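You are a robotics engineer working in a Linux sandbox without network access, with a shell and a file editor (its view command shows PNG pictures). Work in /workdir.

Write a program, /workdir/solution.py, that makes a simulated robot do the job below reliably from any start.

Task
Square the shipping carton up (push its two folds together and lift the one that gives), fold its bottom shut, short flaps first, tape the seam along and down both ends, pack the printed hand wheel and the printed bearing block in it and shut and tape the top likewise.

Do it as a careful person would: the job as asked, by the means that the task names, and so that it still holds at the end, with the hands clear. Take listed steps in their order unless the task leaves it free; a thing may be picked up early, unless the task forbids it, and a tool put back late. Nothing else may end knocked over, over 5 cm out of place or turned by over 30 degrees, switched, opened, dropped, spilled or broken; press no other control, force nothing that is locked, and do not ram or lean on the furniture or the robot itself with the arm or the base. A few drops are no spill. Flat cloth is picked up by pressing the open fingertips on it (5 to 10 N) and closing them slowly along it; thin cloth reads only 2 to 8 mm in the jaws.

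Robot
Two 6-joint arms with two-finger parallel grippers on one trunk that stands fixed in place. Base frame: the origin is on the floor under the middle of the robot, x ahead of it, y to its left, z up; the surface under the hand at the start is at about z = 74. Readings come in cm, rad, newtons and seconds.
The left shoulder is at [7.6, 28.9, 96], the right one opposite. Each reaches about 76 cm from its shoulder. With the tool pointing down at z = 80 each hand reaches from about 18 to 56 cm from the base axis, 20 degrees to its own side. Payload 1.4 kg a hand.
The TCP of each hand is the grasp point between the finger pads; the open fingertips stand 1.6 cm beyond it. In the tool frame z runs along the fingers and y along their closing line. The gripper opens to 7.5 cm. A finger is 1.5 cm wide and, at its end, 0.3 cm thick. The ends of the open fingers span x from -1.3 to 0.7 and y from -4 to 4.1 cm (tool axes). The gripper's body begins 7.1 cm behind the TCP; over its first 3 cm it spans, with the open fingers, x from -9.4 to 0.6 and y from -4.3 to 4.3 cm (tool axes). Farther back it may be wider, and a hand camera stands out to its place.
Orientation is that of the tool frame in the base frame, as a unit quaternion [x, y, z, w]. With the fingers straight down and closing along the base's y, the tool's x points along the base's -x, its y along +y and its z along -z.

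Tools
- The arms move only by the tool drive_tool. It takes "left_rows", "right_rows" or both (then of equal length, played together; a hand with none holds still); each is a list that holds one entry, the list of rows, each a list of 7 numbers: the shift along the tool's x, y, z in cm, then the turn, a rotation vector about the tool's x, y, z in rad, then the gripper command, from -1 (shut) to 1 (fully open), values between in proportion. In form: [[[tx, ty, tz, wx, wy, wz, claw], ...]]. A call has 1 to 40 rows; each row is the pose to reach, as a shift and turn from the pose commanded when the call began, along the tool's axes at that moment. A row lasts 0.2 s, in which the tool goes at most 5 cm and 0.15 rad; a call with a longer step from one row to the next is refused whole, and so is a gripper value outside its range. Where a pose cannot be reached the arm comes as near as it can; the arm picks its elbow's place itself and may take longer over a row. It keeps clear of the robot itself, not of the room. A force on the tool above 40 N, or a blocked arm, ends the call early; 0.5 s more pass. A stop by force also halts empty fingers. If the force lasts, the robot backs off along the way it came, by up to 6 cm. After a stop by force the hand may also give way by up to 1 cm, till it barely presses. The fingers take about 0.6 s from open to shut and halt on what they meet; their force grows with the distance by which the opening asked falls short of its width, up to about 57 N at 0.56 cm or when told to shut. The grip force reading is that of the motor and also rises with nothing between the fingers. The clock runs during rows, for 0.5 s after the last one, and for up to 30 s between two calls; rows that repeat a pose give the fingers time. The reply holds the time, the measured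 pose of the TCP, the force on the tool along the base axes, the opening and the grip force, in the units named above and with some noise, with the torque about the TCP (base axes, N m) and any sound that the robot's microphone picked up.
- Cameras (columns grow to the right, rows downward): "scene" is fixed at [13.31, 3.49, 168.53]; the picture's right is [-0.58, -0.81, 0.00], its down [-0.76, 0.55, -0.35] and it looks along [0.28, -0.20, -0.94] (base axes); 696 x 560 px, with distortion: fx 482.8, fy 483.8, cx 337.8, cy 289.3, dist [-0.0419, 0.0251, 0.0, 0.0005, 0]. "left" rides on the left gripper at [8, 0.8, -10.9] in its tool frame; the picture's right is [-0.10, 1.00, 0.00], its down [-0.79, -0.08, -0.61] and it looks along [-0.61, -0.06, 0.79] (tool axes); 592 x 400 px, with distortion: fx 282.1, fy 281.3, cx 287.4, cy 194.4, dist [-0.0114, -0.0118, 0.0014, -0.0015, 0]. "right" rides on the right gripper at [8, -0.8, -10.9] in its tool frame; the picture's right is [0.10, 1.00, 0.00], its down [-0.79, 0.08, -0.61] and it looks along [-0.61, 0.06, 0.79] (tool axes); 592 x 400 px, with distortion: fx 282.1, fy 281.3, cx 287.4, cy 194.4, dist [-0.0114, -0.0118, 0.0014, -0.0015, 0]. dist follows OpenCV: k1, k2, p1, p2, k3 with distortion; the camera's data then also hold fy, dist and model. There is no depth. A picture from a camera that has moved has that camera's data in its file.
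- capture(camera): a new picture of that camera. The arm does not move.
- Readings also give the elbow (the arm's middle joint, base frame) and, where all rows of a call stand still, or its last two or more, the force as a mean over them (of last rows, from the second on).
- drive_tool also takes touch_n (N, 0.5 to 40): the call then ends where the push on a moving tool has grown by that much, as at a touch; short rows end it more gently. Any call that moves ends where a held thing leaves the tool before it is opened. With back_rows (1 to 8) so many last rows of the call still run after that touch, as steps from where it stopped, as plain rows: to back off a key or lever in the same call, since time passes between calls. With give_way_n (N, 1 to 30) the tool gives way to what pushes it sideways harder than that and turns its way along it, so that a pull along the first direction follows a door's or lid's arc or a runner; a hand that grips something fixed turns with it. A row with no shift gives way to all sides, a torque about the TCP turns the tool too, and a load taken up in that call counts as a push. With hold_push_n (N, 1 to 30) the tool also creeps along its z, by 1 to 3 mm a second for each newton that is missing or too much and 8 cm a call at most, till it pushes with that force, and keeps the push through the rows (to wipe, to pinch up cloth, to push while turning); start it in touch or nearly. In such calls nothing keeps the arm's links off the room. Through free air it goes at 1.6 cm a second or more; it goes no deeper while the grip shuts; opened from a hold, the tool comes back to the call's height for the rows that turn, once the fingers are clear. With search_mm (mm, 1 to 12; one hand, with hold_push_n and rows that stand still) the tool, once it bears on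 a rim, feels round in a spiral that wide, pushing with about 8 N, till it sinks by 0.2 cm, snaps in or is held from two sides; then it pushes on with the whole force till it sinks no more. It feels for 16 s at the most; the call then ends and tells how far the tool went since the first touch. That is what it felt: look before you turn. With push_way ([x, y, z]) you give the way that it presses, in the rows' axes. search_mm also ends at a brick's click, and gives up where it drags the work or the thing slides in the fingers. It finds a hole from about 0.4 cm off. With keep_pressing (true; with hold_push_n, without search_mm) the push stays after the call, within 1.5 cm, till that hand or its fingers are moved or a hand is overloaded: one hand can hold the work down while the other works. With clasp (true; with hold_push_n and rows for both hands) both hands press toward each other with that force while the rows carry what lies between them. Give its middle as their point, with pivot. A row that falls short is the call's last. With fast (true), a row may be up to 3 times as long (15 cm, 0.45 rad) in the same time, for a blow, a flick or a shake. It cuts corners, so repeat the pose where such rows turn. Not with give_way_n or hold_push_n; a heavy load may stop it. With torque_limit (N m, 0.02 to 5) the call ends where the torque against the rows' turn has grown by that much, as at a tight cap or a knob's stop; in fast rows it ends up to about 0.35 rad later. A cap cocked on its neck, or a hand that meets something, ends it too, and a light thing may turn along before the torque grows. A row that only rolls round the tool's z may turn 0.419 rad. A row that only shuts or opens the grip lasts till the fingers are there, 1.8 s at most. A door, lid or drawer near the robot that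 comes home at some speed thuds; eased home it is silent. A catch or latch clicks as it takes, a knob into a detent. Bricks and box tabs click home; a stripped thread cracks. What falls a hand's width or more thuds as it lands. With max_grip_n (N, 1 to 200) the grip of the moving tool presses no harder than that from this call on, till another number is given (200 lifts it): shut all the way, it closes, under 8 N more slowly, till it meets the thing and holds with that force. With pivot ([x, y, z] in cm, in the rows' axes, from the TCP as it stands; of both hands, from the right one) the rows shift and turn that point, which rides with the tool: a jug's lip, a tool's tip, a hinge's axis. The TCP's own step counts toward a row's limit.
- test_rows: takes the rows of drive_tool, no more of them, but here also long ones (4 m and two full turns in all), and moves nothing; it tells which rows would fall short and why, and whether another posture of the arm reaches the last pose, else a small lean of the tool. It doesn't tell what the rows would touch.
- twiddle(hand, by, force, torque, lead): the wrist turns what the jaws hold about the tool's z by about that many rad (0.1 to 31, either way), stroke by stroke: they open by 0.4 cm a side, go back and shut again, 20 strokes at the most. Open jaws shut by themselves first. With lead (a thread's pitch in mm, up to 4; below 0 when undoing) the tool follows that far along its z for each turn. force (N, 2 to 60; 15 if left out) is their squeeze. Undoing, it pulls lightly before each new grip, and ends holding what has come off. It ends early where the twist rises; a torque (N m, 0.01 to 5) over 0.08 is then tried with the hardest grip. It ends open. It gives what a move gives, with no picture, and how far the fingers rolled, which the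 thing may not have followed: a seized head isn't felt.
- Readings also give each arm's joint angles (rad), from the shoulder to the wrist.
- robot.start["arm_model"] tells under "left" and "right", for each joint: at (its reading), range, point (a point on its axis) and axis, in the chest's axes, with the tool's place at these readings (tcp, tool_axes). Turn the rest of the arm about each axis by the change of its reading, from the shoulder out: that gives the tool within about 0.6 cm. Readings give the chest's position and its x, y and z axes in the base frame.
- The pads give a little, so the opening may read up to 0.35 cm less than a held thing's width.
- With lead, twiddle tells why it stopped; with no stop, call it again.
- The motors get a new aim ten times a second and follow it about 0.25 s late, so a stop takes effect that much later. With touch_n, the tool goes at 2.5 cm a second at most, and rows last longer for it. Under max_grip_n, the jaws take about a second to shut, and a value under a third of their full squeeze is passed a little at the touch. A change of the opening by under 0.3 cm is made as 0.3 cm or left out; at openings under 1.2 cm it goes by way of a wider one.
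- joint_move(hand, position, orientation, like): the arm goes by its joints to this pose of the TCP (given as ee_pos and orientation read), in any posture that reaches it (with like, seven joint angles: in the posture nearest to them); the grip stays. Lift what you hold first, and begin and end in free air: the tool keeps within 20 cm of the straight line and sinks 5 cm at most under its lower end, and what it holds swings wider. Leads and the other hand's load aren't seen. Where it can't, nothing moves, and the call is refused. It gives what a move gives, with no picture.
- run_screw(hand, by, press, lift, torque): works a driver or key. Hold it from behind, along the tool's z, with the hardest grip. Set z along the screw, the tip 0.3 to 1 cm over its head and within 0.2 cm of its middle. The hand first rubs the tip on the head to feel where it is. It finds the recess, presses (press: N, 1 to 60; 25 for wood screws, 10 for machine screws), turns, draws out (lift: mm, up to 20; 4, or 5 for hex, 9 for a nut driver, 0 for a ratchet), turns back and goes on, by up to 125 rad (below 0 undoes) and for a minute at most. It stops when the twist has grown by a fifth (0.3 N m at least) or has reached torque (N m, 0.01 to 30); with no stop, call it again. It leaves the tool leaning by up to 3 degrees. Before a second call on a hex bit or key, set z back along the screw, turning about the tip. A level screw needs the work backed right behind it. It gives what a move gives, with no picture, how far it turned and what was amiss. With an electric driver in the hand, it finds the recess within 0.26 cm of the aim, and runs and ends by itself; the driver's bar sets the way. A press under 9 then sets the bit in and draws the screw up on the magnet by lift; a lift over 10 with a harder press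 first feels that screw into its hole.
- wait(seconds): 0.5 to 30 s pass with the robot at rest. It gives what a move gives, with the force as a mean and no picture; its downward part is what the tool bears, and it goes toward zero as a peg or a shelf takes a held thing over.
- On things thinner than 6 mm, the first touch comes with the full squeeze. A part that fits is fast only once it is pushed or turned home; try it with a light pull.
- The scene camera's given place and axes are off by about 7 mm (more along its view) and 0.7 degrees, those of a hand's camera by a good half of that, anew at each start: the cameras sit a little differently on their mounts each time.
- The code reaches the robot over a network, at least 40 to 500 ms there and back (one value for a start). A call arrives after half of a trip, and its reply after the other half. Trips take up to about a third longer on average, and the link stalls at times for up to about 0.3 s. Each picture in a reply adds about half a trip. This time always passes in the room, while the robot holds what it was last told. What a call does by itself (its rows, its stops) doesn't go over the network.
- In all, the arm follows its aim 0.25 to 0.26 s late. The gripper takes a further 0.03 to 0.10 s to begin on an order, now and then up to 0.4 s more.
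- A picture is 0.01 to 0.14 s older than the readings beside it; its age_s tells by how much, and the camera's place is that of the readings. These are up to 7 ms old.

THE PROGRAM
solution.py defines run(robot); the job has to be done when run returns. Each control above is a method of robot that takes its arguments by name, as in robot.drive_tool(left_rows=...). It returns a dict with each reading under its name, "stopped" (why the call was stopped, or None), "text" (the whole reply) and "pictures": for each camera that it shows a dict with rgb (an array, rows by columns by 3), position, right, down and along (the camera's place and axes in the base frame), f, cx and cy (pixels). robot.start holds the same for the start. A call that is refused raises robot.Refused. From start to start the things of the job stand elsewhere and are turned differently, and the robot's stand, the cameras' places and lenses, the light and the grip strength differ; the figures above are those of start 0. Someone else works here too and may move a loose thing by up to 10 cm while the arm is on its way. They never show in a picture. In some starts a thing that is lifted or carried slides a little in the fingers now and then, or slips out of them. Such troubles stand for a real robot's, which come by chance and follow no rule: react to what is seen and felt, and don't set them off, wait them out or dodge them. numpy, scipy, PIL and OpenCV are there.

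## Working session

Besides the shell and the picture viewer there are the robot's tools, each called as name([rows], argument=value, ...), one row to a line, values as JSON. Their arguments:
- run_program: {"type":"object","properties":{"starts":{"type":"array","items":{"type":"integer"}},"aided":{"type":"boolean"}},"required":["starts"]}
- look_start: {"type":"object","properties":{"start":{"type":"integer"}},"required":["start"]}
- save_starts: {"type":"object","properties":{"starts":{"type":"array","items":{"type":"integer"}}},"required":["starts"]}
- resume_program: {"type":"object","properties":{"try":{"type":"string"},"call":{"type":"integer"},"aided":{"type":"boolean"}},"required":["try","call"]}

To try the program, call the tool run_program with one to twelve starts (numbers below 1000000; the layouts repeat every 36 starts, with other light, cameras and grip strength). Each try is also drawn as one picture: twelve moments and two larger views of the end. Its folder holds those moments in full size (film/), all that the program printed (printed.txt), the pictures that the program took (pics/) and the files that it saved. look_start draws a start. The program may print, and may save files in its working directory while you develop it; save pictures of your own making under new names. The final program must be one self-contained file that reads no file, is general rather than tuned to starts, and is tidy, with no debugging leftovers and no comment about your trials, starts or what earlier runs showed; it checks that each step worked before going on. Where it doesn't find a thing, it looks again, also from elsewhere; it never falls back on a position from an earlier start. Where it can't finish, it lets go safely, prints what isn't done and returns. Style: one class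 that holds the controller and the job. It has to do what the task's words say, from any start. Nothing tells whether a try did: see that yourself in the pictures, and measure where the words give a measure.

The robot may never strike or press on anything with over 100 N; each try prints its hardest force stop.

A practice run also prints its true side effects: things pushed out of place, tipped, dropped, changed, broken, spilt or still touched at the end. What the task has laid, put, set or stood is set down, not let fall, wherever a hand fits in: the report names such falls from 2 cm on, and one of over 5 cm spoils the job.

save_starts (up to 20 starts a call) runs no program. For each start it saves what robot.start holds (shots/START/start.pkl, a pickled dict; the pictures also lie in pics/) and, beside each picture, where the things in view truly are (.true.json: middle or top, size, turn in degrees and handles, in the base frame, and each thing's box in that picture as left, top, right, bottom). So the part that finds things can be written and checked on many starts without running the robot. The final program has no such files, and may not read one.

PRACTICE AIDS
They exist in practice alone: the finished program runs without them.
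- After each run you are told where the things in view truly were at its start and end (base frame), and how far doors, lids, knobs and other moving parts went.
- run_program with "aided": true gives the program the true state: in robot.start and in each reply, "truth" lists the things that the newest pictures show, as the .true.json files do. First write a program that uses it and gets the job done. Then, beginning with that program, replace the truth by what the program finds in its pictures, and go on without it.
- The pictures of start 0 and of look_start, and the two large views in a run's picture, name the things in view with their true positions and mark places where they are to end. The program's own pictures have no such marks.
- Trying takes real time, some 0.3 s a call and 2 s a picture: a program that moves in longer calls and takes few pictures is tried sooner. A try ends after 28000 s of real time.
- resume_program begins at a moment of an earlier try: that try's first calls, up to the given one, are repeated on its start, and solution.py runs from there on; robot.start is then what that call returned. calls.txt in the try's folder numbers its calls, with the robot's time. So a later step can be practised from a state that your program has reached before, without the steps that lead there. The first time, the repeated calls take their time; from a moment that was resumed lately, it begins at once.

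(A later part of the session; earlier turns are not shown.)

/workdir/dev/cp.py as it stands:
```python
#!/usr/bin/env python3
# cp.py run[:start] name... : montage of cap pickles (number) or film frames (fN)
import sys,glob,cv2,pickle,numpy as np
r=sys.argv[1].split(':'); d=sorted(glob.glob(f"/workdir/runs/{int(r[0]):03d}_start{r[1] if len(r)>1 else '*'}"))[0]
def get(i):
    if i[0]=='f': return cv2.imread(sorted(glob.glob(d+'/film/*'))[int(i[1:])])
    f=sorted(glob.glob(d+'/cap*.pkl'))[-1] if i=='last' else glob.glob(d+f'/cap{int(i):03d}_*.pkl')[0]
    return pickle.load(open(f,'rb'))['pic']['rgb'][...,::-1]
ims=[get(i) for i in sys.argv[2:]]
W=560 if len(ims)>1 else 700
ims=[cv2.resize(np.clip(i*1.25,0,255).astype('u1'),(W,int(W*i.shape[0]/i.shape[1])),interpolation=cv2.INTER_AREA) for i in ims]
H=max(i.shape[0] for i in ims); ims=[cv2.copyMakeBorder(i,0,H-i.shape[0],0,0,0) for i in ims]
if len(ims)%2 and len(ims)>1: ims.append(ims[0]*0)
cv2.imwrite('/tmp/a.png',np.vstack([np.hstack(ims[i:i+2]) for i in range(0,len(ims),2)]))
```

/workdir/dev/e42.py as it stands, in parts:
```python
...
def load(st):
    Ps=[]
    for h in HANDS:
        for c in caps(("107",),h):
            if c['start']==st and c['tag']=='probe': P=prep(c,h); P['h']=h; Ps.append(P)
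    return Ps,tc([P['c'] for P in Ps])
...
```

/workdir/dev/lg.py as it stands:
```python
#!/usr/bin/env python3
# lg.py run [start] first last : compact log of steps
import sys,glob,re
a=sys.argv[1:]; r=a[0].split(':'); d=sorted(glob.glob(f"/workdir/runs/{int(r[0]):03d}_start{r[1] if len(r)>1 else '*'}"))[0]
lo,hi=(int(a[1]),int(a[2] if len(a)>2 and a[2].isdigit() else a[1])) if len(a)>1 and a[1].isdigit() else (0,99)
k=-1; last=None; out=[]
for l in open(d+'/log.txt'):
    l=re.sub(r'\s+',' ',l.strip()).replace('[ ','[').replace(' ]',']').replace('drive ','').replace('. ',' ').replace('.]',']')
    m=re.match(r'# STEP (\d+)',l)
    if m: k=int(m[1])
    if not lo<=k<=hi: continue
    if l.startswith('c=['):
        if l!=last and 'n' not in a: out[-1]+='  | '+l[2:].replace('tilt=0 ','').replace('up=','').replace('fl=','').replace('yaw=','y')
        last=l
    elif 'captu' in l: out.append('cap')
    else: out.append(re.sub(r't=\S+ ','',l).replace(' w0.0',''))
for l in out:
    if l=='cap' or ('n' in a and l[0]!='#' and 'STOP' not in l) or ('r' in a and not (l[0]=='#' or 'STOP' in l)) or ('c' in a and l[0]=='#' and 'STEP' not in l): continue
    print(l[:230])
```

run_program(starts=[105,101,108,195,197,179,176,151,152,153], aided=true)

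```text
start 105: the program ran to its end; ended at 1718 s after 645 calls; force stops 0; side effects: none; picture: runs/114_start105/film.png
truly, at the start (base frame, cm): shipping carton middle [35.1, 2.4, 74.2], turned -77.0 degrees; printed hand wheel middle [36.1, 21.6, 75.5], turned 172.0 degrees; shipping carton inside top [31.0, 1.4, 81.8], turned -77.0 degrees; printed bearing block middle [46.0, 24.4, 75.7], turned 140.0 degrees; shipping carton left bottom flap middle [26.4, 3.4, 74.8], turned to 0.0 degrees (shut 90.0, open 0.0); shipping carton front bottom flap middle [26.7, 0.4, 74.2], turned to 0.0 degrees (shut 90.0, open 0.0); shipping carton left wall middle [34.5, 5.3, 74.8], turned to 2.0 degrees (shut 90.0, open 0.0); shipping carton back bottom flap middle [30.1, -14.2, 75.1], turned to 0.0 degrees (shut 90.0, open 0.0); shipping carton back wall middle [38.5, -12.2, 75.1], turned to 178.0 degrees (shut 90.0, open 0.0); shipping carton left top flap middle [42.5, 7.2, 74.8], turned to 0.0 degrees (shut 90.0, open 0.0); shipping carton front top flap middle [43.5, 4.3, 74.2], turned to 0.0 degrees (shut 90.0, open 0.0); shipping carton back top flap middle [46.9, -10.3, 75.1], turned to 0.0 degrees (shut 90.0, open 0.0); carton leaflet middle [65.8, 1.4, 87.3], turned -100.0 degrees
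truly, at the end (base frame, cm): shipping carton middle [32.9, -22.5, 86.4], turned -40.0 degrees; printed hand wheel middle [35.2, 25.2, 75.5], turned 162.0 degrees; shipping carton inside top [37.8, -16.6, 90.6], turned -40.0 degrees; printed bearing block middle [46.0, 24.4, 75.7], turned 140.0 degrees; shipping carton front bottom flap middle [35.4, -19.5, 91.2], turned to 90.8 degrees (shut 90.0, open 0.0); shipping carton left bottom flap middle [32.5, -12.2, 90.3], turned to 97.9 degrees (shut 90.0, open 0.0); shipping carton back bottom flap middle [40.3, -13.6, 91.2], turned to 90.8 degrees (shut 90.0, open 0.0); shipping carton left wall middle [29.6, -9.7, 86.4], turned to 89.8 degrees (shut 90.0, open 0.0); shipping carton right bottom flap middle [43.2, -21.0, 90.3], turned to 98.1 degrees (shut 90.0, open 0.0); shipping carton back wall middle [42.8, -10.7, 86.4], turned to 90.2 degrees (shut 90.0, open 0.0); shipping carton right wall middle [46.1, -23.4, 86.4], turned to 89.8 degrees (shut 90.0, open 0.0); shipping carton left top flap middle [29.6, -9.7, 78.2], turned to -0.1 degrees (shut 90.0, open 0.0); shipping carton front top flap middle [32.9, -22.4, 77.8], turned to 0.6 degrees (shut 90.0, open 0.0); shipping carton back top flap middle [42.7, -10.7, 77.8], turned to 0.5 degrees (shut 90.0, open 0.0); red tape gun middle [37.4, -38.9, 76.9], turned 29.0 degrees
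truly, parts that move: shipping carton left bottom flap turns from 90 (shut) to 0 (open) degrees: 0 at the start, 0 to 158.8 on the way, 97.9 at the end; shipping carton front bottom flap turns from 90 (shut) to 0 (open) degrees: 0 at the start, -1.1 to 90.8 on the way, 90.8 at the end; shipping carton left wall turns from 90 (shut) to 0 (open) degrees: 2 at the start, 2 to 135 on the way, 89.8 at the end; shipping carton back bottom flap turns from 90 (shut) to 0 (open) degrees: 0 at the start, -4.2 to 90.8 on the way, 90.8 at the end; shipping carton back wall turns from 90 (shut) to 0 (open) degrees: 178 at the start, 45 to 178 on the way, 90.2 at the end; shipping carton left top flap turns from 90 (shut) to 0 (open) degrees: 0 at the start, -0.2 to 0 on the way, -0.1 at the end; shipping carton front top flap turns from 90 (shut) to 0 (open) degrees: 0 at the start, -3 to 3 on the way, 0.6 at the end; shipping carton back top flap turns from 90 (shut) to 0 (open) degrees: 0 at the start, -1.6 to 5.7 on the way, 0.5 at the end
T1 open the flat carton @56: the right arm was held back open_up>slide_along
T1 open the flat carton @59: the right arm was held back withdraw
T2 open the flat carton @69: the right arm was held back open_up>slide_along
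T2 open the flat carton @72: the right arm was held back withdraw
T3 open the flat carton @82: the right arm was held back open_up>slide_along
T3 open the flat carton @85: the right arm was held back withdraw
T14 tape the bottom @374: the right arm was held back tape>tape_near_end>roll>roll
T16 tape the bottom @546: the right arm was held back tape>tape_near_end>feel>feel>roll>roll
T17 tape the bottom @628: the right arm was held back tape>tape_near_end>feel>feel>roll>roll
Not done: could not tape the bottom nor do what comes after it. Last trouble: the right arm was held back

start 101: the program ran to its end; ended at 1107 s after 437 calls; force stops 0; side effects: none; picture: runs/114_start101/film.png
truly, at the start (base frame, cm): shipping carton middle [50.9, -6.0, 74.2], turned -104.0 degrees; printed hand wheel middle [31.8, 18.2, 75.5], turned -120.0 degrees; shipping carton inside top [46.8, -5.0, 81.8], turned -104.0 degrees; printed bearing block middle [42.9, 17.0, 75.7], turned 25.0 degrees; shipping carton back bottom flap middle [38.9, -18.4, 75.1], turned to 0.0 degrees (shut 90.0, open 0.0); shipping carton front bottom flap middle [42.6, -3.9, 74.2], turned to 0.0 degrees (shut 90.0, open 0.0); shipping carton left bottom flap middle [43.7, -1.1, 74.8], turned to 0.0 degrees (shut 90.0, open 0.0); shipping carton back wall middle [47.2, -20.5, 75.1], turned to 178.0 degrees (shut 90.0, open 0.0); shipping carton left wall middle [51.7, -3.1, 74.8], turned to 2.0 degrees (shut 90.0, open 0.0); shipping carton back top flap middle [55.6, -22.7, 75.1], turned to 0.0 degrees (shut 90.0, open 0.0); shipping carton front top flap middle [59.3, -8.1, 74.2], turned to 0.0 degrees (shut 90.0, open 0.0); shipping carton left top flap middle [59.6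, -5.1, 74.8], turned to 0.0 degrees (shut 90.0, open 0.0); red tape gun middle [49.1, -43.0, 76.9], turned -1.0 degrees
truly, at the end (base frame, cm): shipping carton middle [46.3, 6.6, 79.0], turned -14.0 degrees; printed hand wheel middle [41.5, -3.1, 76.1], turned 51.0 degrees; red tape gun middle [48.5, -42.4, 76.9], turned -1.0 degrees; stepper driver middle [41.5, -59.0, 75.1], turned 82.0 degrees; stepper driver middle [48.9, -59.0, 75.1], turned -5.0 degrees; stepper driver middle [45.2, -64.5, 75.1], turned -98.0 degrees; stepper driver middle [37.7, -64.5, 75.1], turned -90.0 degrees; stepper driver middle [52.7, -64.5, 75.1], turned 100.0 degrees; shipping carton back wall middle [42.5, -8.3, 79.0], turned to 90.4 degrees (shut 90.0, open 0.0); control unit middle [48.2, -81.0, 78.6], turned -90.0 degrees; fan mount middle [34.2, -81.0, 74.7], turned -90.0 degrees; shipping carton back top flap middle [43.5, -4.6, 83.8], turned to 90.5 degrees (shut 90.0, open 0.0); shipping carton back bottom flap middle [43.5, -4.6, 74.2], turned to 90.0 degrees (shut 90.0, open 0.0); shipping carton right top flap middle [51.1, -2.6, 83.1], turned to 94.4 degrees (shut 90.0, open 0.0); shipping carton right wall middle [54.8, -3.6, 79.0], turned to 89.6 degrees (shut 90.0, open 0.0)
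truly, parts that move: shipping carton back bottom flap turns from 90 (shut) to 0 (open) degrees: 0 at the start, -5.3 to 90.7 on the way, 90 at the end; shipping carton front bottom flap turns from 90 (shut) to 0 (open) degrees: 0 at the start, -0.9 to 90.6 on the way, 90.1 at the end; shipping carton left bottom flap turns from 90 (shut) to 0 (open) degrees: 0 at the start, -0.2 to 158.6 on the way, 90 at the end; shipping carton back wall turns from 90 (shut) to 0 (open) degrees: 178 at the start, 45 to 178 on the way, 90.4 at the end; shipping carton left wall turns from 90 (shut) to 0 (open) degrees: 2 at the start, 2 to 135 on the way, 89.6 at the end; shipping carton back top flap turns from 90 (shut) to 0 (open) degrees: 0 at the start, -0.8 to 90.6 on the way, 90.5 at the end; shipping carton front top flap turns from 90 (shut) to 0 (open) degrees: 0 at the start, -0.5 to 90.6 on the way, 90.6 at the end; shipping carton left top flap turns from 90 (shut) to 0 (open) degrees: 0 at the start, -6.3 to 155.7 on the way, 95.2 at the end
END None calls 437 t 1107 err [0.  0.4]
Done: the carton is packed and taped.

start 108: the program ran to its end; ended at 1250 s after 449 calls; force stops 0; side effects: none; picture: runs/114_start108/film.png
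truly, at the start (base frame, cm): shipping carton middle [37.8, -14.4, 74.2], turned -90.0 degrees; printed hand wheel middle [34.2, 3.4, 75.5], turned -122.0 degrees; shipping carton inside top [33.6, -14.3, 81.8], turned -90.0 degrees; printed bearing block middle [45.7, 2.8, 75.7], turned -108.0 degrees; shipping carton back wall middle [37.7, -29.3, 75.1], turned to 178.0 degrees (shut 90.0, open 0.0); shipping carton back bottom flap middle [29.1, -29.3, 75.1], turned to 0.0 degrees (shut 90.0, open 0.0); shipping carton right wall middle [37.7, -32.4, 74.4], turned to 2.0 degrees (shut 90.0, open 0.0); shipping carton right bottom flap middle [29.5, -32.3, 74.4], turned to -0.0 degrees (shut 90.0, open 0.0); shipping carton back top flap middle [46.4, -29.4, 75.1], turned to 0.0 degrees (shut 90.0, open 0.0); shipping carton right top flap middle [46.0, -32.4, 74.4], turned to -0.0 degrees (shut 90.0, open 0.0); shipping carton front bottom flap middle [29.2, -14.3, 74.2], turned to 0.0 degrees (shut 90.0, open 0.0); shipping carton left wall middle [37.8, -11.3, 74.8], turned to 2.0 degrees (shut 90.0, open 0.0); shipping carton left bottom flap middle [29.6, -11.3, 74.8], turned to 0.0 degrees (shut 90.0, open 0.0); shipping carton front top flap middle [46.4, -14.4, 74.2], turned to 0.0 degrees (shut 90.0, open 0.0); shipping carton left top flap middle [46.0, -11.4, 74.8], turned to 0.0 degrees (shut 90.0, open 0.0); red tape gun middle [46.5, -56.8, 76.9], turned 1.0 degrees
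truly, at the end (base frame, cm): shipping carton middle [46.1, 6.0, 79.0], turned -15.0 degrees; printed hand wheel middle [39.2, -2.7, 76.2], turned -36.0 degrees; stepper driver middle [37.7, -74.5, 75.1], turned -90.0 degrees; fan mount middle [34.2, -91.0, 74.7], turned -90.0 degrees
truly, parts that move: shipping carton back wall turns from 90 (shut) to 0 (open) degrees: 178 at the start, 45 to 178 on the way, 90.2 at the end; shipping carton back bottom flap turns from 90 (shut) to 0 (open) degrees: 0 at the start, -6.1 to 90.4 on the way, 90 at the end; shipping carton right wall turns from 90 (shut) to 0 (open) degrees: 2 at the start, 2 to 135 on the way, 89.8 at the end; shipping carton right bottom flap turns from 90 (shut) to 0 (open) degrees: -0 at the start, -0.8 to 156.8 on the way, 89.8 at the end; shipping carton back top flap turns from 90 (shut) to 0 (open) degrees: 0 at the start, -0.8 to 90.4 on the way, 90.4 at the end; shipping carton right top flap turns from 90 (shut) to 0 (open) degrees: -0 at the start, -1.5 to 144.5 on the way, 90.7 at the end; shipping carton front bottom flap turns from 90 (shut) to 0 (open) degrees: 0 at the start, -0.5 to 90.6 on the way, 90 at the end; shipping carton left wall turns from 90 (shut) to 0 (open) degrees: 2 at the start, 2 to 135 on the way, 89.8 at the end
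END None calls 449 t 1249 err [-0.3 -0.6]
Done: the carton is packed and taped.

start 195: the program ran to its end; ended at 1141 s after 455 calls; force stops 0; side effects: none; picture: runs/114_start195/film.png
truly, at the start (base frame, cm): shipping carton middle [45.5, -8.2, 74.2], turned -82.0 degrees; printed hand wheel middle [35.9, 13.7, 75.5], turned -26.0 degrees; shipping carton inside top [41.3, -8.8, 81.8], turned -82.0 degrees; printed bearing block middle [56.4, 16.3, 75.7], turned -122.0 degrees; shipping carton back bottom flap middle [39.0, -24.2, 75.1], turned to 0.0 degrees (shut 90.0, open 0.0); shipping carton front bottom flap middle [36.9, -9.4, 74.2], turned to 0.0 degrees (shut 90.0, open 0.0); shipping carton left bottom flap middle [36.9, -6.4, 74.8], turned to 0.0 degrees (shut 90.0, open 0.0); shipping carton right bottom flap middle [39.9, -27.2, 74.4], turned to -0.0 degrees (shut 90.0, open 0.0); shipping carton back wall middle [47.6, -23.0, 75.1], turned to 178.0 degrees (shut 90.0, open 0.0); shipping carton left wall middle [45.0, -5.2, 74.8], turned to 2.0 degrees (shut 90.0, open 0.0); shipping carton right wall middle [48.0, -26.0, 74.4], turned to 2.0 degrees (shut 90.0, open 0.0); shipping carton back top flap middle [56.1, -21.8, 75.1], turned to 0.0 degrees (shut 90.0, open 0.0); shipping carton front top flap middle [54.0, -7.0, 74.2], turned to 0.0 degrees (shut 90.0, open 0.0); shipping carton left top flap middle [53.2, -4.0, 74.8], turned to 0.0 degrees (shut 90.0, open 0.0); shipping carton right top flap middle [56.2, -24.8, 74.4], turned to -0.0 degrees (shut 90.0, open 0.0); carton leaflet middle [71.9, -11.0, 87.3], turned -84.0 degrees
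truly, at the end (base frame, cm): shipping carton middle [48.8, 1.8, 79.0], turned -30.0 degrees; printed hand wheel middle [40.6, -6.1, 76.2], turned 120.0 degrees; stepper driver middle [37.7, -64.5, 75.1], turned -90.0 degrees; stepper driver middle [41.5, -59.0, 75.1], turned 82.0 degrees; fan mount middle [34.2, -81.0, 74.7], turned -90.0 degrees; stepper driver middle [45.2, -64.5, 75.1], turned -98.0 degrees; stepper driver middle [48.9, -59.0, 75.1], turned -5.0 degrees; control unit middle [48.2, -81.0, 78.6], turned -90.0 degrees; stepper driver middle [52.7, -64.5, 75.1], turned 100.0 degrees; red tape gun middle [49.1, -47.8, 76.9], turned -9.0 degrees
truly, parts that move: shipping carton back bottom flap turns from 90 (shut) to 0 (open) degrees: 0 at the start, -5.7 to 90.5 on the way, 90 at the end; shipping carton front bottom flap turns from 90 (shut) to 0 (open) degrees: 0 at the start, -0.8 to 90.6 on the way, 90.1 at the end; shipping carton left bottom flap turns from 90 (shut) to 0 (open) degrees: 0 at the start, 0 to 159.6 on the way, 89.8 at the end; shipping carton right bottom flap turns from 90 (shut) to 0 (open) degrees: -0 at the start, -0 to 157.6 on the way, 90.2 at the end; shipping carton back wall turns from 90 (shut) to 0 (open) degrees: 178 at the start, 45 to 178 on the way, 90.9 at the end; shipping carton left wall turns from 90 (shut) to 0 (open) degrees: 2 at the start, 2 to 135 on the way, 89.1 at the end; shipping carton right wall turns from 90 (shut) to 0 (open) degrees: 2 at the start, 2 to 135 on the way, 89.1 at the end; shipping carton back top flap turns from 90 (shut) to 0 (open) degrees: 0 at the start, -0.8 to 90.5 on the way, 90.5 at the end
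T12 pack the block @260: the block was moved pack>pick>see_close
T19 tape the top @433: the right arm was held back tape>leave_seam
END None calls 455 t 1141 err [ 0.1 -0.3]
Done: the carton is packed and taped.

start 197: the program ran to its end; ended at 1221 s after 460 calls; force stops 0; side effects: none; picture: runs/114_start197/film.png
truly, at the start (base frame, cm): shipping carton middle [44.7, -24.8, 74.2], turned -83.0 degrees; printed hand wheel middle [38.3, 1.7, 75.5], turned 49.0 degrees; shipping carton inside top [40.6, -25.4, 81.8], turned -83.0 degrees; printed bearing block middle [54.2, 0.3, 75.7], turned 75.0 degrees; shipping carton left bottom flap middle [36.2, -22.9, 74.8], turned to 0.0 degrees (shut 90.0, open 0.0); shipping carton front bottom flap middle [36.2, -25.9, 74.2], turned to 0.0 degrees (shut 90.0, open 0.0); shipping carton left wall middle [44.4, -21.9, 74.8], turned to 2.0 degrees (shut 90.0, open 0.0); shipping carton back bottom flap middle [38.1, -40.8, 75.1], turned to 0.0 degrees (shut 90.0, open 0.0); shipping carton right bottom flap middle [38.8, -43.7, 74.4], turned to -0.0 degrees (shut 90.0, open 0.0); shipping carton back wall middle [46.6, -39.7, 75.1], turned to 178.0 degrees (shut 90.0, open 0.0); shipping carton left top flap middle [52.5, -20.8, 74.8], turned to 0.0 degrees (shut 90.0, open 0.0); shipping carton right wall middle [47.0, -42.7, 74.4], turned to 2.0 degrees (shut 90.0, open 0.0); shipping carton front top flap middle [53.3, -23.8, 74.2], turned to 0.0 degrees (shut 90.0, open 0.0); shipping carton back top flap middle [55.2, -38.6, 75.1], turned to 0.0 degrees (shut 90.0, open 0.0); shipping carton right top flap middle [55.2, -41.7, 74.4], turned to -0.0 degrees (shut 90.0, open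 0.0); red tape gun middle [49.0, -60.4, 76.9], turned 13.0 degrees
truly, at the end (base frame, cm): shipping carton middle [46.5, 1.7, 79.0], turned -20.0 degrees; printed hand wheel middle [39.7, -6.5, 76.2], turned -177.0 degrees; printed bearing block middle [44.8, -1.7, 76.3], turned -19.0 degrees; stepper driver middle [37.7, -79.5, 75.1], turned -90.0 degrees; fan mount middle [34.2, -96.0, 74.7], turned -90.0 degrees
truly, parts that move: shipping carton left bottom flap turns from 90 (shut) to 0 (open) degrees: 0 at the start, -0.9 to 159.3 on the way, 89.7 at the end; shipping carton front bottom flap turns from 90 (shut) to 0 (open) degrees: 0 at the start, -0.4 to 90.7 on the way, 90 at the end; shipping carton left wall turns from 90 (shut) to 0 (open) degrees: 2 at the start, 2 to 135 on the way, 89.3 at the end; shipping carton back bottom flap turns from 90 (shut) to 0 (open) degrees: 0 at the start, -6.7 to 90.5 on the way, 90.1 at the end; shipping carton right bottom flap turns from 90 (shut) to 0 (open) degrees: -0 at the start, -0.8 to 156.9 on the way, 90 at the end; shipping carton back wall turns from 90 (shut) to 0 (open) degrees: 178 at the start, 45 to 178 on the way, 90.7 at the end; shipping carton left top flap turns from 90 (shut) to 0 (open) degrees: 0 at the start, -7.6 to 155.4 on the way, 94.4 at the end; shipping carton right wall turns from 90 (shut) to 0 (open) degrees: 2 at the start, 2 to 135 on the way, 89.3 at the end
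END None calls 460 t 1220 err [-0.2 -0.6]
Done: the carton is packed and taped.

start 179: the program ran to its end; ended at 1214 s after 445 calls; force stops 0; side effects: post wheel was dropped, not set down; picture: runs/114_start179/film.png
truly, at the start (base frame, cm): shipping carton middle [43.7, -18.2, 74.2], turned -65.0 degrees; printed hand wheel middle [49.7, 3.3, 75.5], turned 33.0 degrees; shipping carton inside top [39.9, -20.0, 81.8], turned -65.0 degrees; printed bearing block middle [42.8, 2.0, 75.7], turned 86.0 degrees; shipping carton left bottom flap middle [34.9, -19.0, 74.8], turned to 0.0 degrees (shut 90.0, open 0.0); shipping carton front bottom flap middle [35.9, -21.9, 74.2], turned to 0.0 degrees (shut 90.0, open 0.0); shipping carton left wall middle [42.4, -15.5, 74.8], turned to 2.0 degrees (shut 90.0, open 0.0); shipping carton back bottom flap middle [42.2, -35.5, 75.1], turned to 0.0 degrees (shut 90.0, open 0.0); shipping carton left top flap middle [49.9, -12.0, 74.8], turned to 0.0 degrees (shut 90.0, open 0.0); shipping carton back wall middle [50.0, -31.8, 75.1], turned to 178.0 degrees (shut 90.0, open 0.0); shipping carton right bottom flap middle [43.9, -38.0, 74.4], turned to -0.0 degrees (shut 90.0, open 0.0); shipping carton front top flap middle [51.5, -14.6, 74.2], turned to 0.0 degrees (shut 90.0, open 0.0); shipping carton right wall middle [51.3, -34.5, 74.4], turned to 2.0 degrees (shut 90.0, open 0.0); shipping carton back top flap middle [57.9, -28.1, 75.1], turned to 0.0 degrees (shut 90.0, open 0.0); shipping carton right top flap middle [58.8, -31.0, 74.4], turned to -0.0 degrees (shut 90.0, open 0.0)
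truly, at the end (base frame, cm): printed hand wheel middle [45.8, -4.2, 76.1], turned -37.0 degrees; fan mount middle [39.2, -91.0, 74.7], turned -90.0 degrees; stepper driver middle [46.5, -69.0, 75.1], turned 82.0 degrees
truly, parts that move: shipping carton left bottom flap turns from 90 (shut) to 0 (open) degrees: 0 at the start, 0 to 159.9 on the way, 89.8 at the end; shipping carton front bottom flap turns from 90 (shut) to 0 (open) degrees: 0 at the start, -0.7 to 90.6 on the way, 90.1 at the end; shipping carton left wall turns from 90 (shut) to 0 (open) degrees: 2 at the start, 2 to 135 on the way, 89.4 at the end; shipping carton back bottom flap turns from 90 (shut) to 0 (open) degrees: 0 at the start, -6.2 to 90.5 on the way, 90.1 at the end; shipping carton left top flap turns from 90 (shut) to 0 (open) degrees: 0 at the start, -7.6 to 132.9 on the way, 87.5 at the end; shipping carton back wall turns from 90 (shut) to 0 (open) degrees: 178 at the start, 45 to 178 on the way, 90.6 at the end; shipping carton right bottom flap turns from 90 (shut) to 0 (open) degrees: -0 at the start, -1.6 to 157.5 on the way, 90.2 at the end; shipping carton front top flap turns from 90 (shut) to 0 (open) degrees: 0 at the start, -0.9 to 90.3 on the way, 90.3 at the end
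T13 pack the wheel @282: stopped in row 21 (left hand): the held thing left the tool; the commanded  pack>travel
END None calls 445 t 1214 err [-0.4 -0.6]
Done: the carton is packed and taped.

start 176: the program ran to its end; ended at 658 s after 248 calls; force stops 0; side effects: none; picture: runs/114_start176/film.png
truly, at the start (base frame, cm): shipping carton middle [50.5, -11.6, 74.2], turned -97.0 degrees; printed hand wheel middle [37.0, 5.3, 75.5], turned -48.0 degrees; shipping carton inside top [46.3, -11.1, 81.8], turned -97.0 degrees; printed bearing block middle [57.7, 7.7, 75.7], turned -157.0 degrees; shipping carton back bottom flap middle [40.0, -25.4, 75.1], turned to 0.0 degrees (shut 90.0, open 0.0); shipping carton front bottom flap middle [41.9, -10.5, 74.2], turned to 0.0 degrees (shut 90.0, open 0.0); shipping carton left bottom flap middle [42.7, -7.6, 74.8], turned to 0.0 degrees (shut 90.0, open 0.0); shipping carton back wall middle [48.6, -26.5, 75.1], turned to 178.0 degrees (shut 90.0, open 0.0); shipping carton left wall middle [50.9, -8.6, 74.8], turned to 2.0 degrees (shut 90.0, open 0.0); shipping carton back top flap middle [57.1, -27.6, 75.1], turned to 0.0 degrees (shut 90.0, open 0.0); shipping carton front top flap middle [59.0, -12.7, 74.2], turned to 0.0 degrees (shut 90.0, open 0.0); shipping carton left top flap middle [59.0, -9.7, 74.8], turned to 0.0 degrees (shut 90.0, open 0.0)
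truly, at the end (base frame, cm): shipping carton middle [40.0, -14.6, 86.4], turned -23.0 degrees; printed hand wheel middle [31.5, 9.7, 75.5], turned -87.0 degrees; printed bearing block middle [56.0, 11.5, 75.7], turned 160.0 degrees; shipping carton front bottom flap middle [41.2, -11.8, 93.5], turned to 53.3 degrees (shut 90.0, open 0.0); shipping carton left bottom flap middle [36.9, -5.0, 90.6], turned to 93.8 degrees (shut 90.0, open 0.0); shipping carton left wall middle [33.4, -3.4, 86.4], turned to 87.7 degrees (shut 90.0, open 0.0); shipping carton front top flap middle [40.0, -14.5, 77.8], turned to 0.8 degrees (shut 90.0, open 0.0); shipping carton back bottom flap middle [45.3, -3.5, 93.5], turned to 53.3 degrees (shut 90.0, open 0.0); shipping carton right bottom flap middle [49.6, -10.2, 90.5], turned to 94.2 degrees (shut 90.0, open 0.0); shipping carton left top flap middle [33.4, -3.4, 78.2], turned to -0.4 degrees (shut 90.0, open 0.0); shipping carton back wall middle [46.6, -0.7, 86.4], turned to 92.3 degrees (shut 90.0, open 0.0); shipping carton right top flap middle [53.1, -11.8, 78.2], turned to 0.1 degrees (shut 90.0, open 0.0); shipping carton back top flap middle [46.5, -0.7, 77.8], turned to 0.6 degrees (shut 90.0, open 0.0)
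truly, parts that move: shipping carton back bottom flap turns from 90 (shut) to 0 (open) degrees: 0 at the start, -7.2 to 90.4 on the way, 53.3 at the end; shipping carton front bottom flap turns from 90 (shut) to 0 (open) degrees: 0 at the start, -0.3 to 90.4 on the way, 53.3 at the end; shipping carton left bottom flap turns from 90 (shut) to 0 (open) degrees: 0 at the start, -0.2 to 157.9 on the way, 93.8 at the end; shipping carton back wall turns from 90 (shut) to 0 (open) degrees: 178 at the start, 45 to 178 on the way, 92.3 at the end; shipping carton left wall turns from 90 (shut) to 0 (open) degrees: 2 at the start, 2 to 135 on the way, 87.7 at the end; shipping carton back top flap turns from 90 (shut) to 0 (open) degrees: 0 at the start, 0 to 3.2 on the way, 0.6 at the end; shipping carton front top flap turns from 90 (shut) to 0 (open) degrees: 0 at the start, -0.6 to 6.5 on the way, 0.8 at the end; shipping carton left top flap turns from 90 (shut) to 0 (open) degrees: 0 at the start, -0.4 to 0 on the way, -0.4 at the end
T10 tape the bottom @183: stopped in row 6 (right hand): the held thing left the tool; the commanded  tape>feel_for_carton>roll>roll
T10 tape the bottom @207: the gun is not to be seen find_missing
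T10 tape the bottom @227: the gun is not to be seen find_missing
T10 tape the bottom @247: the gun is not to be seen find_missing
Not done: could not tape the bottom nor do what comes after it. Last trouble: the gun is not to be seen

start 151: the program ran to its end; ended at 1192 s after 461 calls; force stops 0; side effects: none; picture: runs/114_start151/film.png
truly, at the start (base frame, cm): printed hand wheel middle [23.9, 12.1, 75.5], turned 75.0 degrees; shipping carton inside top [46.7, -5.4, 81.8], turned -179.0 degrees; printed bearing block middle [48.1, 9.4, 75.7], turned -25.0 degrees; shipping carton back top flap middle [32.0, -18.6, 75.1], turned to 0.0 degrees (shut 90.0, open 0.0); shipping carton back wall middle [31.8, -10.0, 75.1], turned to 178.0 degrees (shut 90.0, open 0.0); shipping carton front top flap middle [47.0, -18.2, 74.2], turned to 0.0 degrees (shut 90.0, open 0.0); shipping carton left top flap middle [50.0, -17.8, 74.8], turned to 0.0 degrees (shut 90.0, open 0.0); shipping carton back bottom flap middle [31.6, -1.3, 75.1], turned to 0.0 degrees (shut 90.0, open 0.0); shipping carton left wall middle [49.8, -9.5, 74.8], turned to 2.0 degrees (shut 90.0, open 0.0); shipping carton front bottom flap middle [46.6, -1.0, 74.2], turned to 0.0 degrees (shut 90.0, open 0.0); shipping carton left bottom flap middle [49.6, -1.3, 74.8], turned to 0.0 degrees (shut 90.0, open 0.0); red tape gun middle [41.6, -49.1, 76.9], turned 10.0 degrees; carton leaflet middle [71.6, -20.0, 87.3], turned -90.0 degrees
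truly, at the end (base frame, cm): shipping carton middle [42.3, -16.6, 79.0], turned 159.0 degrees; printed hand wheel middle [49.7, -7.7, 76.2], turned 77.0 degrees; red tape gun middle [42.1, -48.9, 76.9], turned 9.0 degrees; stepper driver middle [36.5, -64.0, 75.1], turned 82.0 degrees; stepper driver middle [43.9, -64.0, 75.1], turned -5.0 degrees; stepper driver middle [32.7, -69.5, 75.1], turned -90.0 degrees; stepper driver middle [40.2, -69.5, 75.1], turned -98.0 degrees; stepper driver middle [47.7, -69.5, 75.1], turned 100.0 degrees; control unit middle [43.2, -86.0, 78.6], turned -90.0 degrees; fan mount middle [29.2, -86.0, 74.7], turned -90.0 degrees; shipping carton front top flap middle [43.7, -13.1, 83.8], turned to 90.6 degrees (shut 90.0, open 0.0); shipping carton front bottom flap middle [43.7, -13.1, 74.2], turned to 90.0 degrees (shut 90.0, open 0.0); shipping carton left top flap middle [51.4, -12.0, 83.0], turned to 96.5 degrees (shut 90.0, open 0.0); shipping carton left wall middle [54.9, -13.3, 79.0], turned to 89.0 degrees (shut 90.0, open 0.0); shipping carton right top flap middle [38.6, -6.8, 82.9], turned to 98.5 degrees (shut 90.0, open 0.0)
truly, parts that move: shipping carton back top flap turns from 90 (shut) to 0 (open) degrees: 0 at the start, -0.7 to 90.7 on the way, 90.7 at the end; shipping carton back wall turns from 90 (shut) to 0 (open) degrees: 178 at the start, 45 to 178 on the way, 91 at the end; shipping carton front top flap turns from 90 (shut) to 0 (open) degrees: 0 at the start, -0.1 to 90.7 on the way, 90.6 at the end; shipping carton left top flap turns from 90 (shut) to 0 (open) degrees: 0 at the start, -7.7 to 156.7 on the way, 96.5 at the end; shipping carton back bottom flap turns from 90 (shut) to 0 (open)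 degrees: 0 at the start, -6.3 to 90.6 on the way, 90 at the end; shipping carton left wall turns from 90 (shut) to 0 (open) degrees: 2 at the start, 2 to 135 on the way, 89 at the end; shipping carton front bottom flap turns from 90 (shut) to 0 (open) degrees: 0 at the start, -0.3 to 90.6 on the way, 90 at the end; shipping carton left bottom flap turns from 90 (shut) to 0 (open) degrees: 0 at the start, -0.7 to 157.1 on the way, 89.7 at the end
END None calls 461 t 1192 err [0.6 0.1]
Done: the carton is packed and taped.

start 152: the program ran to its end; ended at 1631 s after 620 calls; force stops 0; side effects: none; picture: runs/114_start152/film.png
truly, at the start (base frame, cm): shipping carton middle [49.6, -17.5, 74.2], turned -103.0 degrees; printed hand wheel middle [52.1, 9.9, 75.5], turned 8.0 degrees; shipping carton inside top [45.5, -16.5, 81.8], turned -103.0 degrees; printed bearing block middle [44.0, 3.8, 75.7], turned -54.0 degrees; shipping carton back bottom flap middle [37.8, -30.0, 75.1], turned to 0.0 degrees (shut 90.0, open 0.0); shipping carton front bottom flap middle [41.2, -15.5, 74.2], turned to 0.0 degrees (shut 90.0, open 0.0); shipping carton left bottom flap middle [42.3, -12.6, 74.8], turned to 0.0 degrees (shut 90.0, open 0.0); shipping carton back wall middle [46.2, -32.0, 75.1], turned to 178.0 degrees (shut 90.0, open 0.0); shipping carton left wall middle [50.3, -14.5, 74.8], turned to 2.0 degrees (shut 90.0, open 0.0); shipping carton back top flap middle [54.6, -34.1, 75.1], turned to 0.0 degrees (shut 90.0, open 0.0); shipping carton front top flap middle [58.0, -19.5, 74.2], turned to 0.0 degrees (shut 90.0, open 0.0); shipping carton left top flap middle [58.4, -16.5, 74.8], turned to 0.0 degrees (shut 90.0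, open 0.0); red tape gun middle [48.8, -52.7, 76.9], turned 13.0 degrees
truly, at the end (base frame, cm): shipping carton middle [45.5, -6.4, 79.0], turned 167.0 degrees; printed hand wheel middle [50.0, 4.0, 76.1], turned -104.0 degrees; red tape gun middle [48.5, -52.5, 76.9], turned 13.0 degrees; stepper driver middle [46.5, -69.0, 75.1], turned 82.0 degrees; stepper driver middle [53.9, -69.0, 75.1], turned -5.0 degrees; stepper driver middle [42.7, -74.5, 75.1], turned -90.0 degrees; stepper driver middle [50.2, -74.5, 75.1], turned -98.0 degrees; stepper driver middle [57.7, -74.5, 75.1], turned 100.0 degrees; fan mount middle [39.2, -91.0, 74.7], turned -90.0 degrees; control unit middle [53.2, -91.0, 78.6], turned -90.0 degrees
truly, parts that move: shipping carton back bottom flap turns from 90 (shut) to 0 (open) degrees: 0 at the start, -6.3 to 90.6 on the way, 90 at the end; shipping carton front bottom flap turns from 90 (shut) to 0 (open) degrees: 0 at the start, -0.8 to 90.5 on the way, 90 at the end; shipping carton left bottom flap turns from 90 (shut) to 0 (open) degrees: 0 at the start, 0 to 157.1 on the way, 89.7 at the end; shipping carton back wall turns from 90 (shut) to 0 (open) degrees: 178 at the start, 45 to 178 on the way, 91.9 at the end; shipping carton left wall turns from 90 (shut) to 0 (open) degrees: 2 at the start, 2 to 135 on the way, 88.3 at the end; shipping carton back top flap turns from 90 (shut) to 0 (open) degrees: 0 at the start, -1.1 to 90.5 on the way, 90.5 at the end; shipping carton front top flap turns from 90 (shut) to 0 (open) degrees: 0 at the start, -0.9 to 90.4 on the way, 90.3 at the end; shipping carton left top flap turns from 90 (shut) to 0 (open) degrees: 0 at the start, -6.3 to 133.3 on the way, 92 at the end
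T1 open the flat carton @39: the block was moved open_up>make_room>clear_away>store>pick>see_close
T2 open the flat carton @44: the block was moved open_up>make_room>clear_away>store>pick>see_close
T27 tape the top @510: the tape does not take on the end wall tape
END None calls 620 t 1631 err [-0.3  0.3]
Done: the carton is packed and taped.

start 153: the program ran to its end; ended at 1119 s after 445 calls; force stops 0; side effects: none; picture: runs/114_start153/film.png
truly, at the start (base frame, cm): shipping carton middle [45.9, -10.9, 74.2], turned -86.0 degrees; printed hand wheel middle [35.6, 8.7, 75.5], turned 158.0 degrees; shipping carton inside top [41.7, -11.2, 81.8], turned -86.0 degrees; printed bearing block middle [46.3, 9.5, 75.7], turned 164.0 degrees; shipping carton back bottom flap middle [38.3, -26.4, 75.1], turned to 0.0 degrees (shut 90.0, open 0.0); shipping carton front bottom flap middle [37.2, -11.5, 74.2], turned to 0.0 degrees (shut 90.0, open 0.0); shipping carton left bottom flap middle [37.4, -8.4, 74.8], turned to 0.0 degrees (shut 90.0, open 0.0); shipping carton back wall middle [46.9, -25.8, 75.1], turned to 178.0 degrees (shut 90.0, open 0.0); shipping carton left wall middle [45.6, -7.9, 74.8], turned to 2.0 degrees (shut 90.0, open 0.0); shipping carton left top flap middle [53.9, -7.3, 74.8], turned to 0.0 degrees (shut 90.0, open 0.0); shipping carton back top flap middle [55.5, -25.2, 75.1], turned to 0.0 degrees (shut 90.0, open 0.0); shipping carton front top flap middle [54.5, -10.2, 74.2], turned to 0.0 degrees (shut 90.0, open 0.0); red tape gun middle [50.2, -45.8, 76.9], turned 2.0 degrees
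truly, at the end (base frame, cm): shipping carton middle [47.2, 6.2, 79.0], turned -15.0 degrees; printed hand wheel middle [41.2, -3.8, 76.2], turned -67.0 degrees; shipping carton inside top [45.2, -1.2, 74.8], turned -15.0 degrees; red tape gun middle [50.0, -45.2, 76.9], turned 1.0 degrees; stepper driver middle [46.5, -64.0, 75.1], turned 82.0 degrees; stepper driver middle [53.9, -64.0, 75.1], turned -5.0 degrees; stepper driver middle [42.7, -69.5, 75.1], turned -90.0 degrees; stepper driver middle [50.2, -69.5, 75.1], turned -98.0 degrees; stepper driver middle [57.7, -69.5, 75.1], turned 100.0 degrees; shipping carton back wall middle [43.6, -8.7, 79.0], turned to 91.5 degrees (shut 90.0, open 0.0); fan mount middle [39.2, -86.0, 74.7], turned -90.0 degrees; control unit middle [53.2, -86.0, 78.6], turned -90.0 degrees; shipping carton back top flap middle [44.6, -5.0, 83.8], turned to 90.4 degrees (shut 90.0, open 0.0); shipping carton back bottom flap middle [44.6, -5.0, 74.2], turned to 90.0 degrees (shut 90.0, open 0.0); shipping carton right top flap middle [52.0, -3.1, 83.2], turned to 92.6 degrees (shut 90.0, open 0.0)
truly, parts that move: shipping carton back bottom flap turns from 90 (shut) to 0 (open) degrees: 0 at the start, -6 to 90.6 on the way, 90 at the end; shipping carton front bottom flap turns from 90 (shut) to 0 (open) degrees: 0 at the start, -0.5 to 90.5 on the way, 90.1 at the end; shipping carton left bottom flap turns from 90 (shut) to 0 (open) degrees: 0 at the start, 0 to 157.9 on the way, 89.8 at the end; shipping carton back wall turns from 90 (shut) to 0 (open) degrees: 178 at the start, 45 to 178 on the way, 91.5 at the end; shipping carton left wall turns from 90 (shut) to 0 (open) degrees: 2 at the start, 2 to 135 on the way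, 88.5 at the end; shipping carton left top flap turns from 90 (shut) to 0 (open) degrees: 0 at the start, -6.5 to 156.1 on the way, 95.4 at the end; shipping carton back top flap turns from 90 (shut) to 0 (open) degrees: 0 at the start, -1 to 90.5 on the way, 90.4 at the end; shipping carton front top flap turns from 90 (shut) to 0 (open) degrees: 0 at the start, -0.2 to 90.6 on the way, 90.6 at the end
END None calls 445 t 1119 err [-0.2  0.3]
Done: the carton is packed and taped.
```

```bash
cd /workdir && python3 dev/lg.py 114:176 10 10 | head -34 | cut -c1-190; python3 - <<'EOF'
import pickle,glob
for r,n,lo,hi in (('114_start179','printed hand wheel',270,300),('114_start176','red tape gun',160,250)):
  for f in sorted(glob.glob(f'/workdir/runs/{r}/cap*')):
    k=int(f.split('cap')[-1][:3])
    if lo<=k<=hi:
        d=pickle.load(open(f,'rb')); t=d['truth'].get(n)
        if t: print(f[-16:],t['centre'],t['yaw'],d['true'] and d['true'][0].round(1))
EOF
python3 dev/cp.py 114:176 $(ls runs/114_start176 | grep cap | cut -c4-6 | awk '$1>183' | head -4)
```

```text
# STEP 10 tape the bottom call 165
[166] l9 [29.9 48.7 97] F[1.9 0.6 0.4] w1.47
[167] r27 [34.3 -53 84.5] F[0.6 -1.2 -0.1] w6.48
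# CLOSE gun [39.9 -47.8 76.9] 25 [-0.1 -0.1 0]
[169] r8 [34.8 -52.5 76.7] F[-0.3 0.3 0.9] w6.48
[170] r5 [34.8 -52.4 76.7] F[0.1 -1.7 1.4] w2.18
[171] r7 [35.1 -52.3 83.7] F[-0.6 1.5 -4.9] w2.18
[172] l17 [38.7 -5.9 100.9] F[-1.5 1.9 -1] w7.47  | [42.8 -7.1 86.4] -t y156 sh=87 53 94 53 94|- -0 2 -
[174] l9 [38 -5.4 95.3] F[-0.2 -0.6 6.1] w7.17  | [42.8 -7 86.4] -t y156 sh=87 70 94 71 94|0 -0 2 -
[175] l4 [37.8 -5 93.8] F[0.9 -1.2 8.5] w5.97  | [42.7 -6.9 86.4] -t y157 sh=88 87 94 86 94|1 -0 2 -
[176] l3 [37.6 -5 93.4] F[0.1 0 11.8] w5.45  | [42.7 -6.8 86.4] -t y157 sh=88 90 94 90 94|0 -0 2 -
[177] l3 [37.6 -4.8 93] F[-2.3 1.8 21] w5.0  | [42.7 -6.9 86.4] -t y157 sh=88 90 94 90 94|0 -0 2 -
[178] r40 [49.7 -24.9 113.4] F[1 -0.5 -2.8] w2.18  | [42.7 -6.9 86.4] -t y157 sh=88 90 94 90 94|0 -0 2 -0
[179] r11 [48.8 -15.7 118.2] F[0.9 -0.4 -3.7] w2.18
[180] r4 [48.8 -15.8 116.3] F[2.4 -0.9 -2.2] w2.18
# ROLL [7.5 -6 3.2] 86 [0 0 0] read [7.7 -5.9 3.3] true~ [7.5 -6 3.5] off [0 0 0]
[181] r5 [48.7 -15.8 113.9] F[2.6 -1.3 2] w2.18
# ROLL [7.5 -6 1.2] 86 [-0 -0 -3.5] read [7.2 -6.1 1.1] true~ [7 -6.3 1.2] off [0 0 0]
# FEEL [0 0 -0.1]
[182] r7 [58.3 -13.2 116.2] F[-8.3 0.3 -7.7] w2.18
[183] r6 [58.9 -13.3 110.6] F[0.6 0.7 0.4] heard: thud STOP stopped in row 6 (right hand): the held thing left the tool; the commanded pose is now the measured one  | [43.3 -7.6 86.4] -t y15
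# T10 tape the bottom @183: stopped in row 6 (right hand): the held thing left the tool; the commanded tape>feel_for_carton>roll>roll
# LOOSE
[184] wait t=567.5
[185] l5 [38.2 -5.3 99.6] F[-2.6 3 -2.2] w4.92  | [43.3 -7.6 86.4] -t y157 sh=88 53 94 53 94|1 -0 1 0
[186] l11 [46.8 31.3 86.4] F[0.7 0.3 0] w4.92
[187] joint JOINT [47.9 30.1 86.1][48 30 86.1]
# SEEN c=[43.3 -7.5 86.6] up=-t yaw=157 tilsh=87 fl=51 89 54 86|0 0 0 0 mis0.05 ERR [-0 0.1] 0 sh-1
[190] l9 [29.9 48.7 97] F[1.9 2.4 0.4] w4.92
[191] r18 [25.6 -35.4 102] F[-0.8 0.2 -1.1] w7.5  | [43.3 -7.6 86.4] -t y157 sh=88 53 94 53 94|1 -0 - 0
[192] joint JOINT [25.5 -35.3 102][25.4 -35.3 102]
[193] wait t=586.4
[196] r4 [32 -30 102] F[-2.3 -0.1 -0.9] w7.5  | [43.3 -7.6 86.4] -t y157 sh=88 53 94 53 94|1 -0 1 0
[197] wait t=591.0
cap270_scene.pkl [53.6, 7.8, 75.5] 8.0 [38.8 -7.6 79. ]
cap274_right.pkl [53.6, 7.8, 75.5] 8.0 [38.8 -7.6 79. ]
cap276_scene.pkl [53.6, 7.8, 75.5] 8.0 [38.7 -7.6 79. ]
/cap278_left.pkl [53.6, 7.8, 75.5] 8.0 [38.8 -7.6 79. ]
cap286_scene.pkl [37.4, -3.0, 76.1] 165.0 [38.8 -7.5 79. ]
cap287_scene.pkl [37.4, -3.0, 76.1] 165.0 [38.8 -7.5 79. ]
cap293_right.pkl [37.4, -3.0, 76.1] 165.0 [38.8 -7.5 79. ]
cap295_scene.pkl [37.4, -3.0, 76.1] 165.0 [38.8 -7.5 79. ]
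cap165_scene.pkl [40.0, -47.7, 76.9] 24.0 [42.8 -7.1 86.4]
cap168_right.pkl [40.0, -47.7, 76.9] 24.0 None
cap173_scene.pkl [40.4, -47.7, 83.9] 25.0 [42.8 -7.1 86.4]
cap188_scene.pkl [71.2, -22.8, 81.4] 125.0 [43.3 -7.6 86.4]
cap189_scene.pkl [71.2, -22.8, 81.4] 125.0 [43.3 -7.6 86.4]
cap198_right.pkl [71.2, -22.8, 81.4] 125.0 [43.3 -7.6 86.4]
cap199_scene.pkl [71.2, -22.8, 81.4] 125.0 [43.3 -7.6 86.4]
cap218_right.pkl [71.2, -22.8, 81.4] 125.0 [43.3 -7.6 86.4]
cap219_scene.pkl [71.2, -22.8, 81.4] 125.0 [43.3 -7.6 86.4]
cap238_right.pkl [71.2, -22.8, 81.4] 125.0 [43.3 -7.6 86.4]
cap239_scene.pkl [71.2, -22.8, 81.4] 125.0 [43.3 -7.6 86.4]
```

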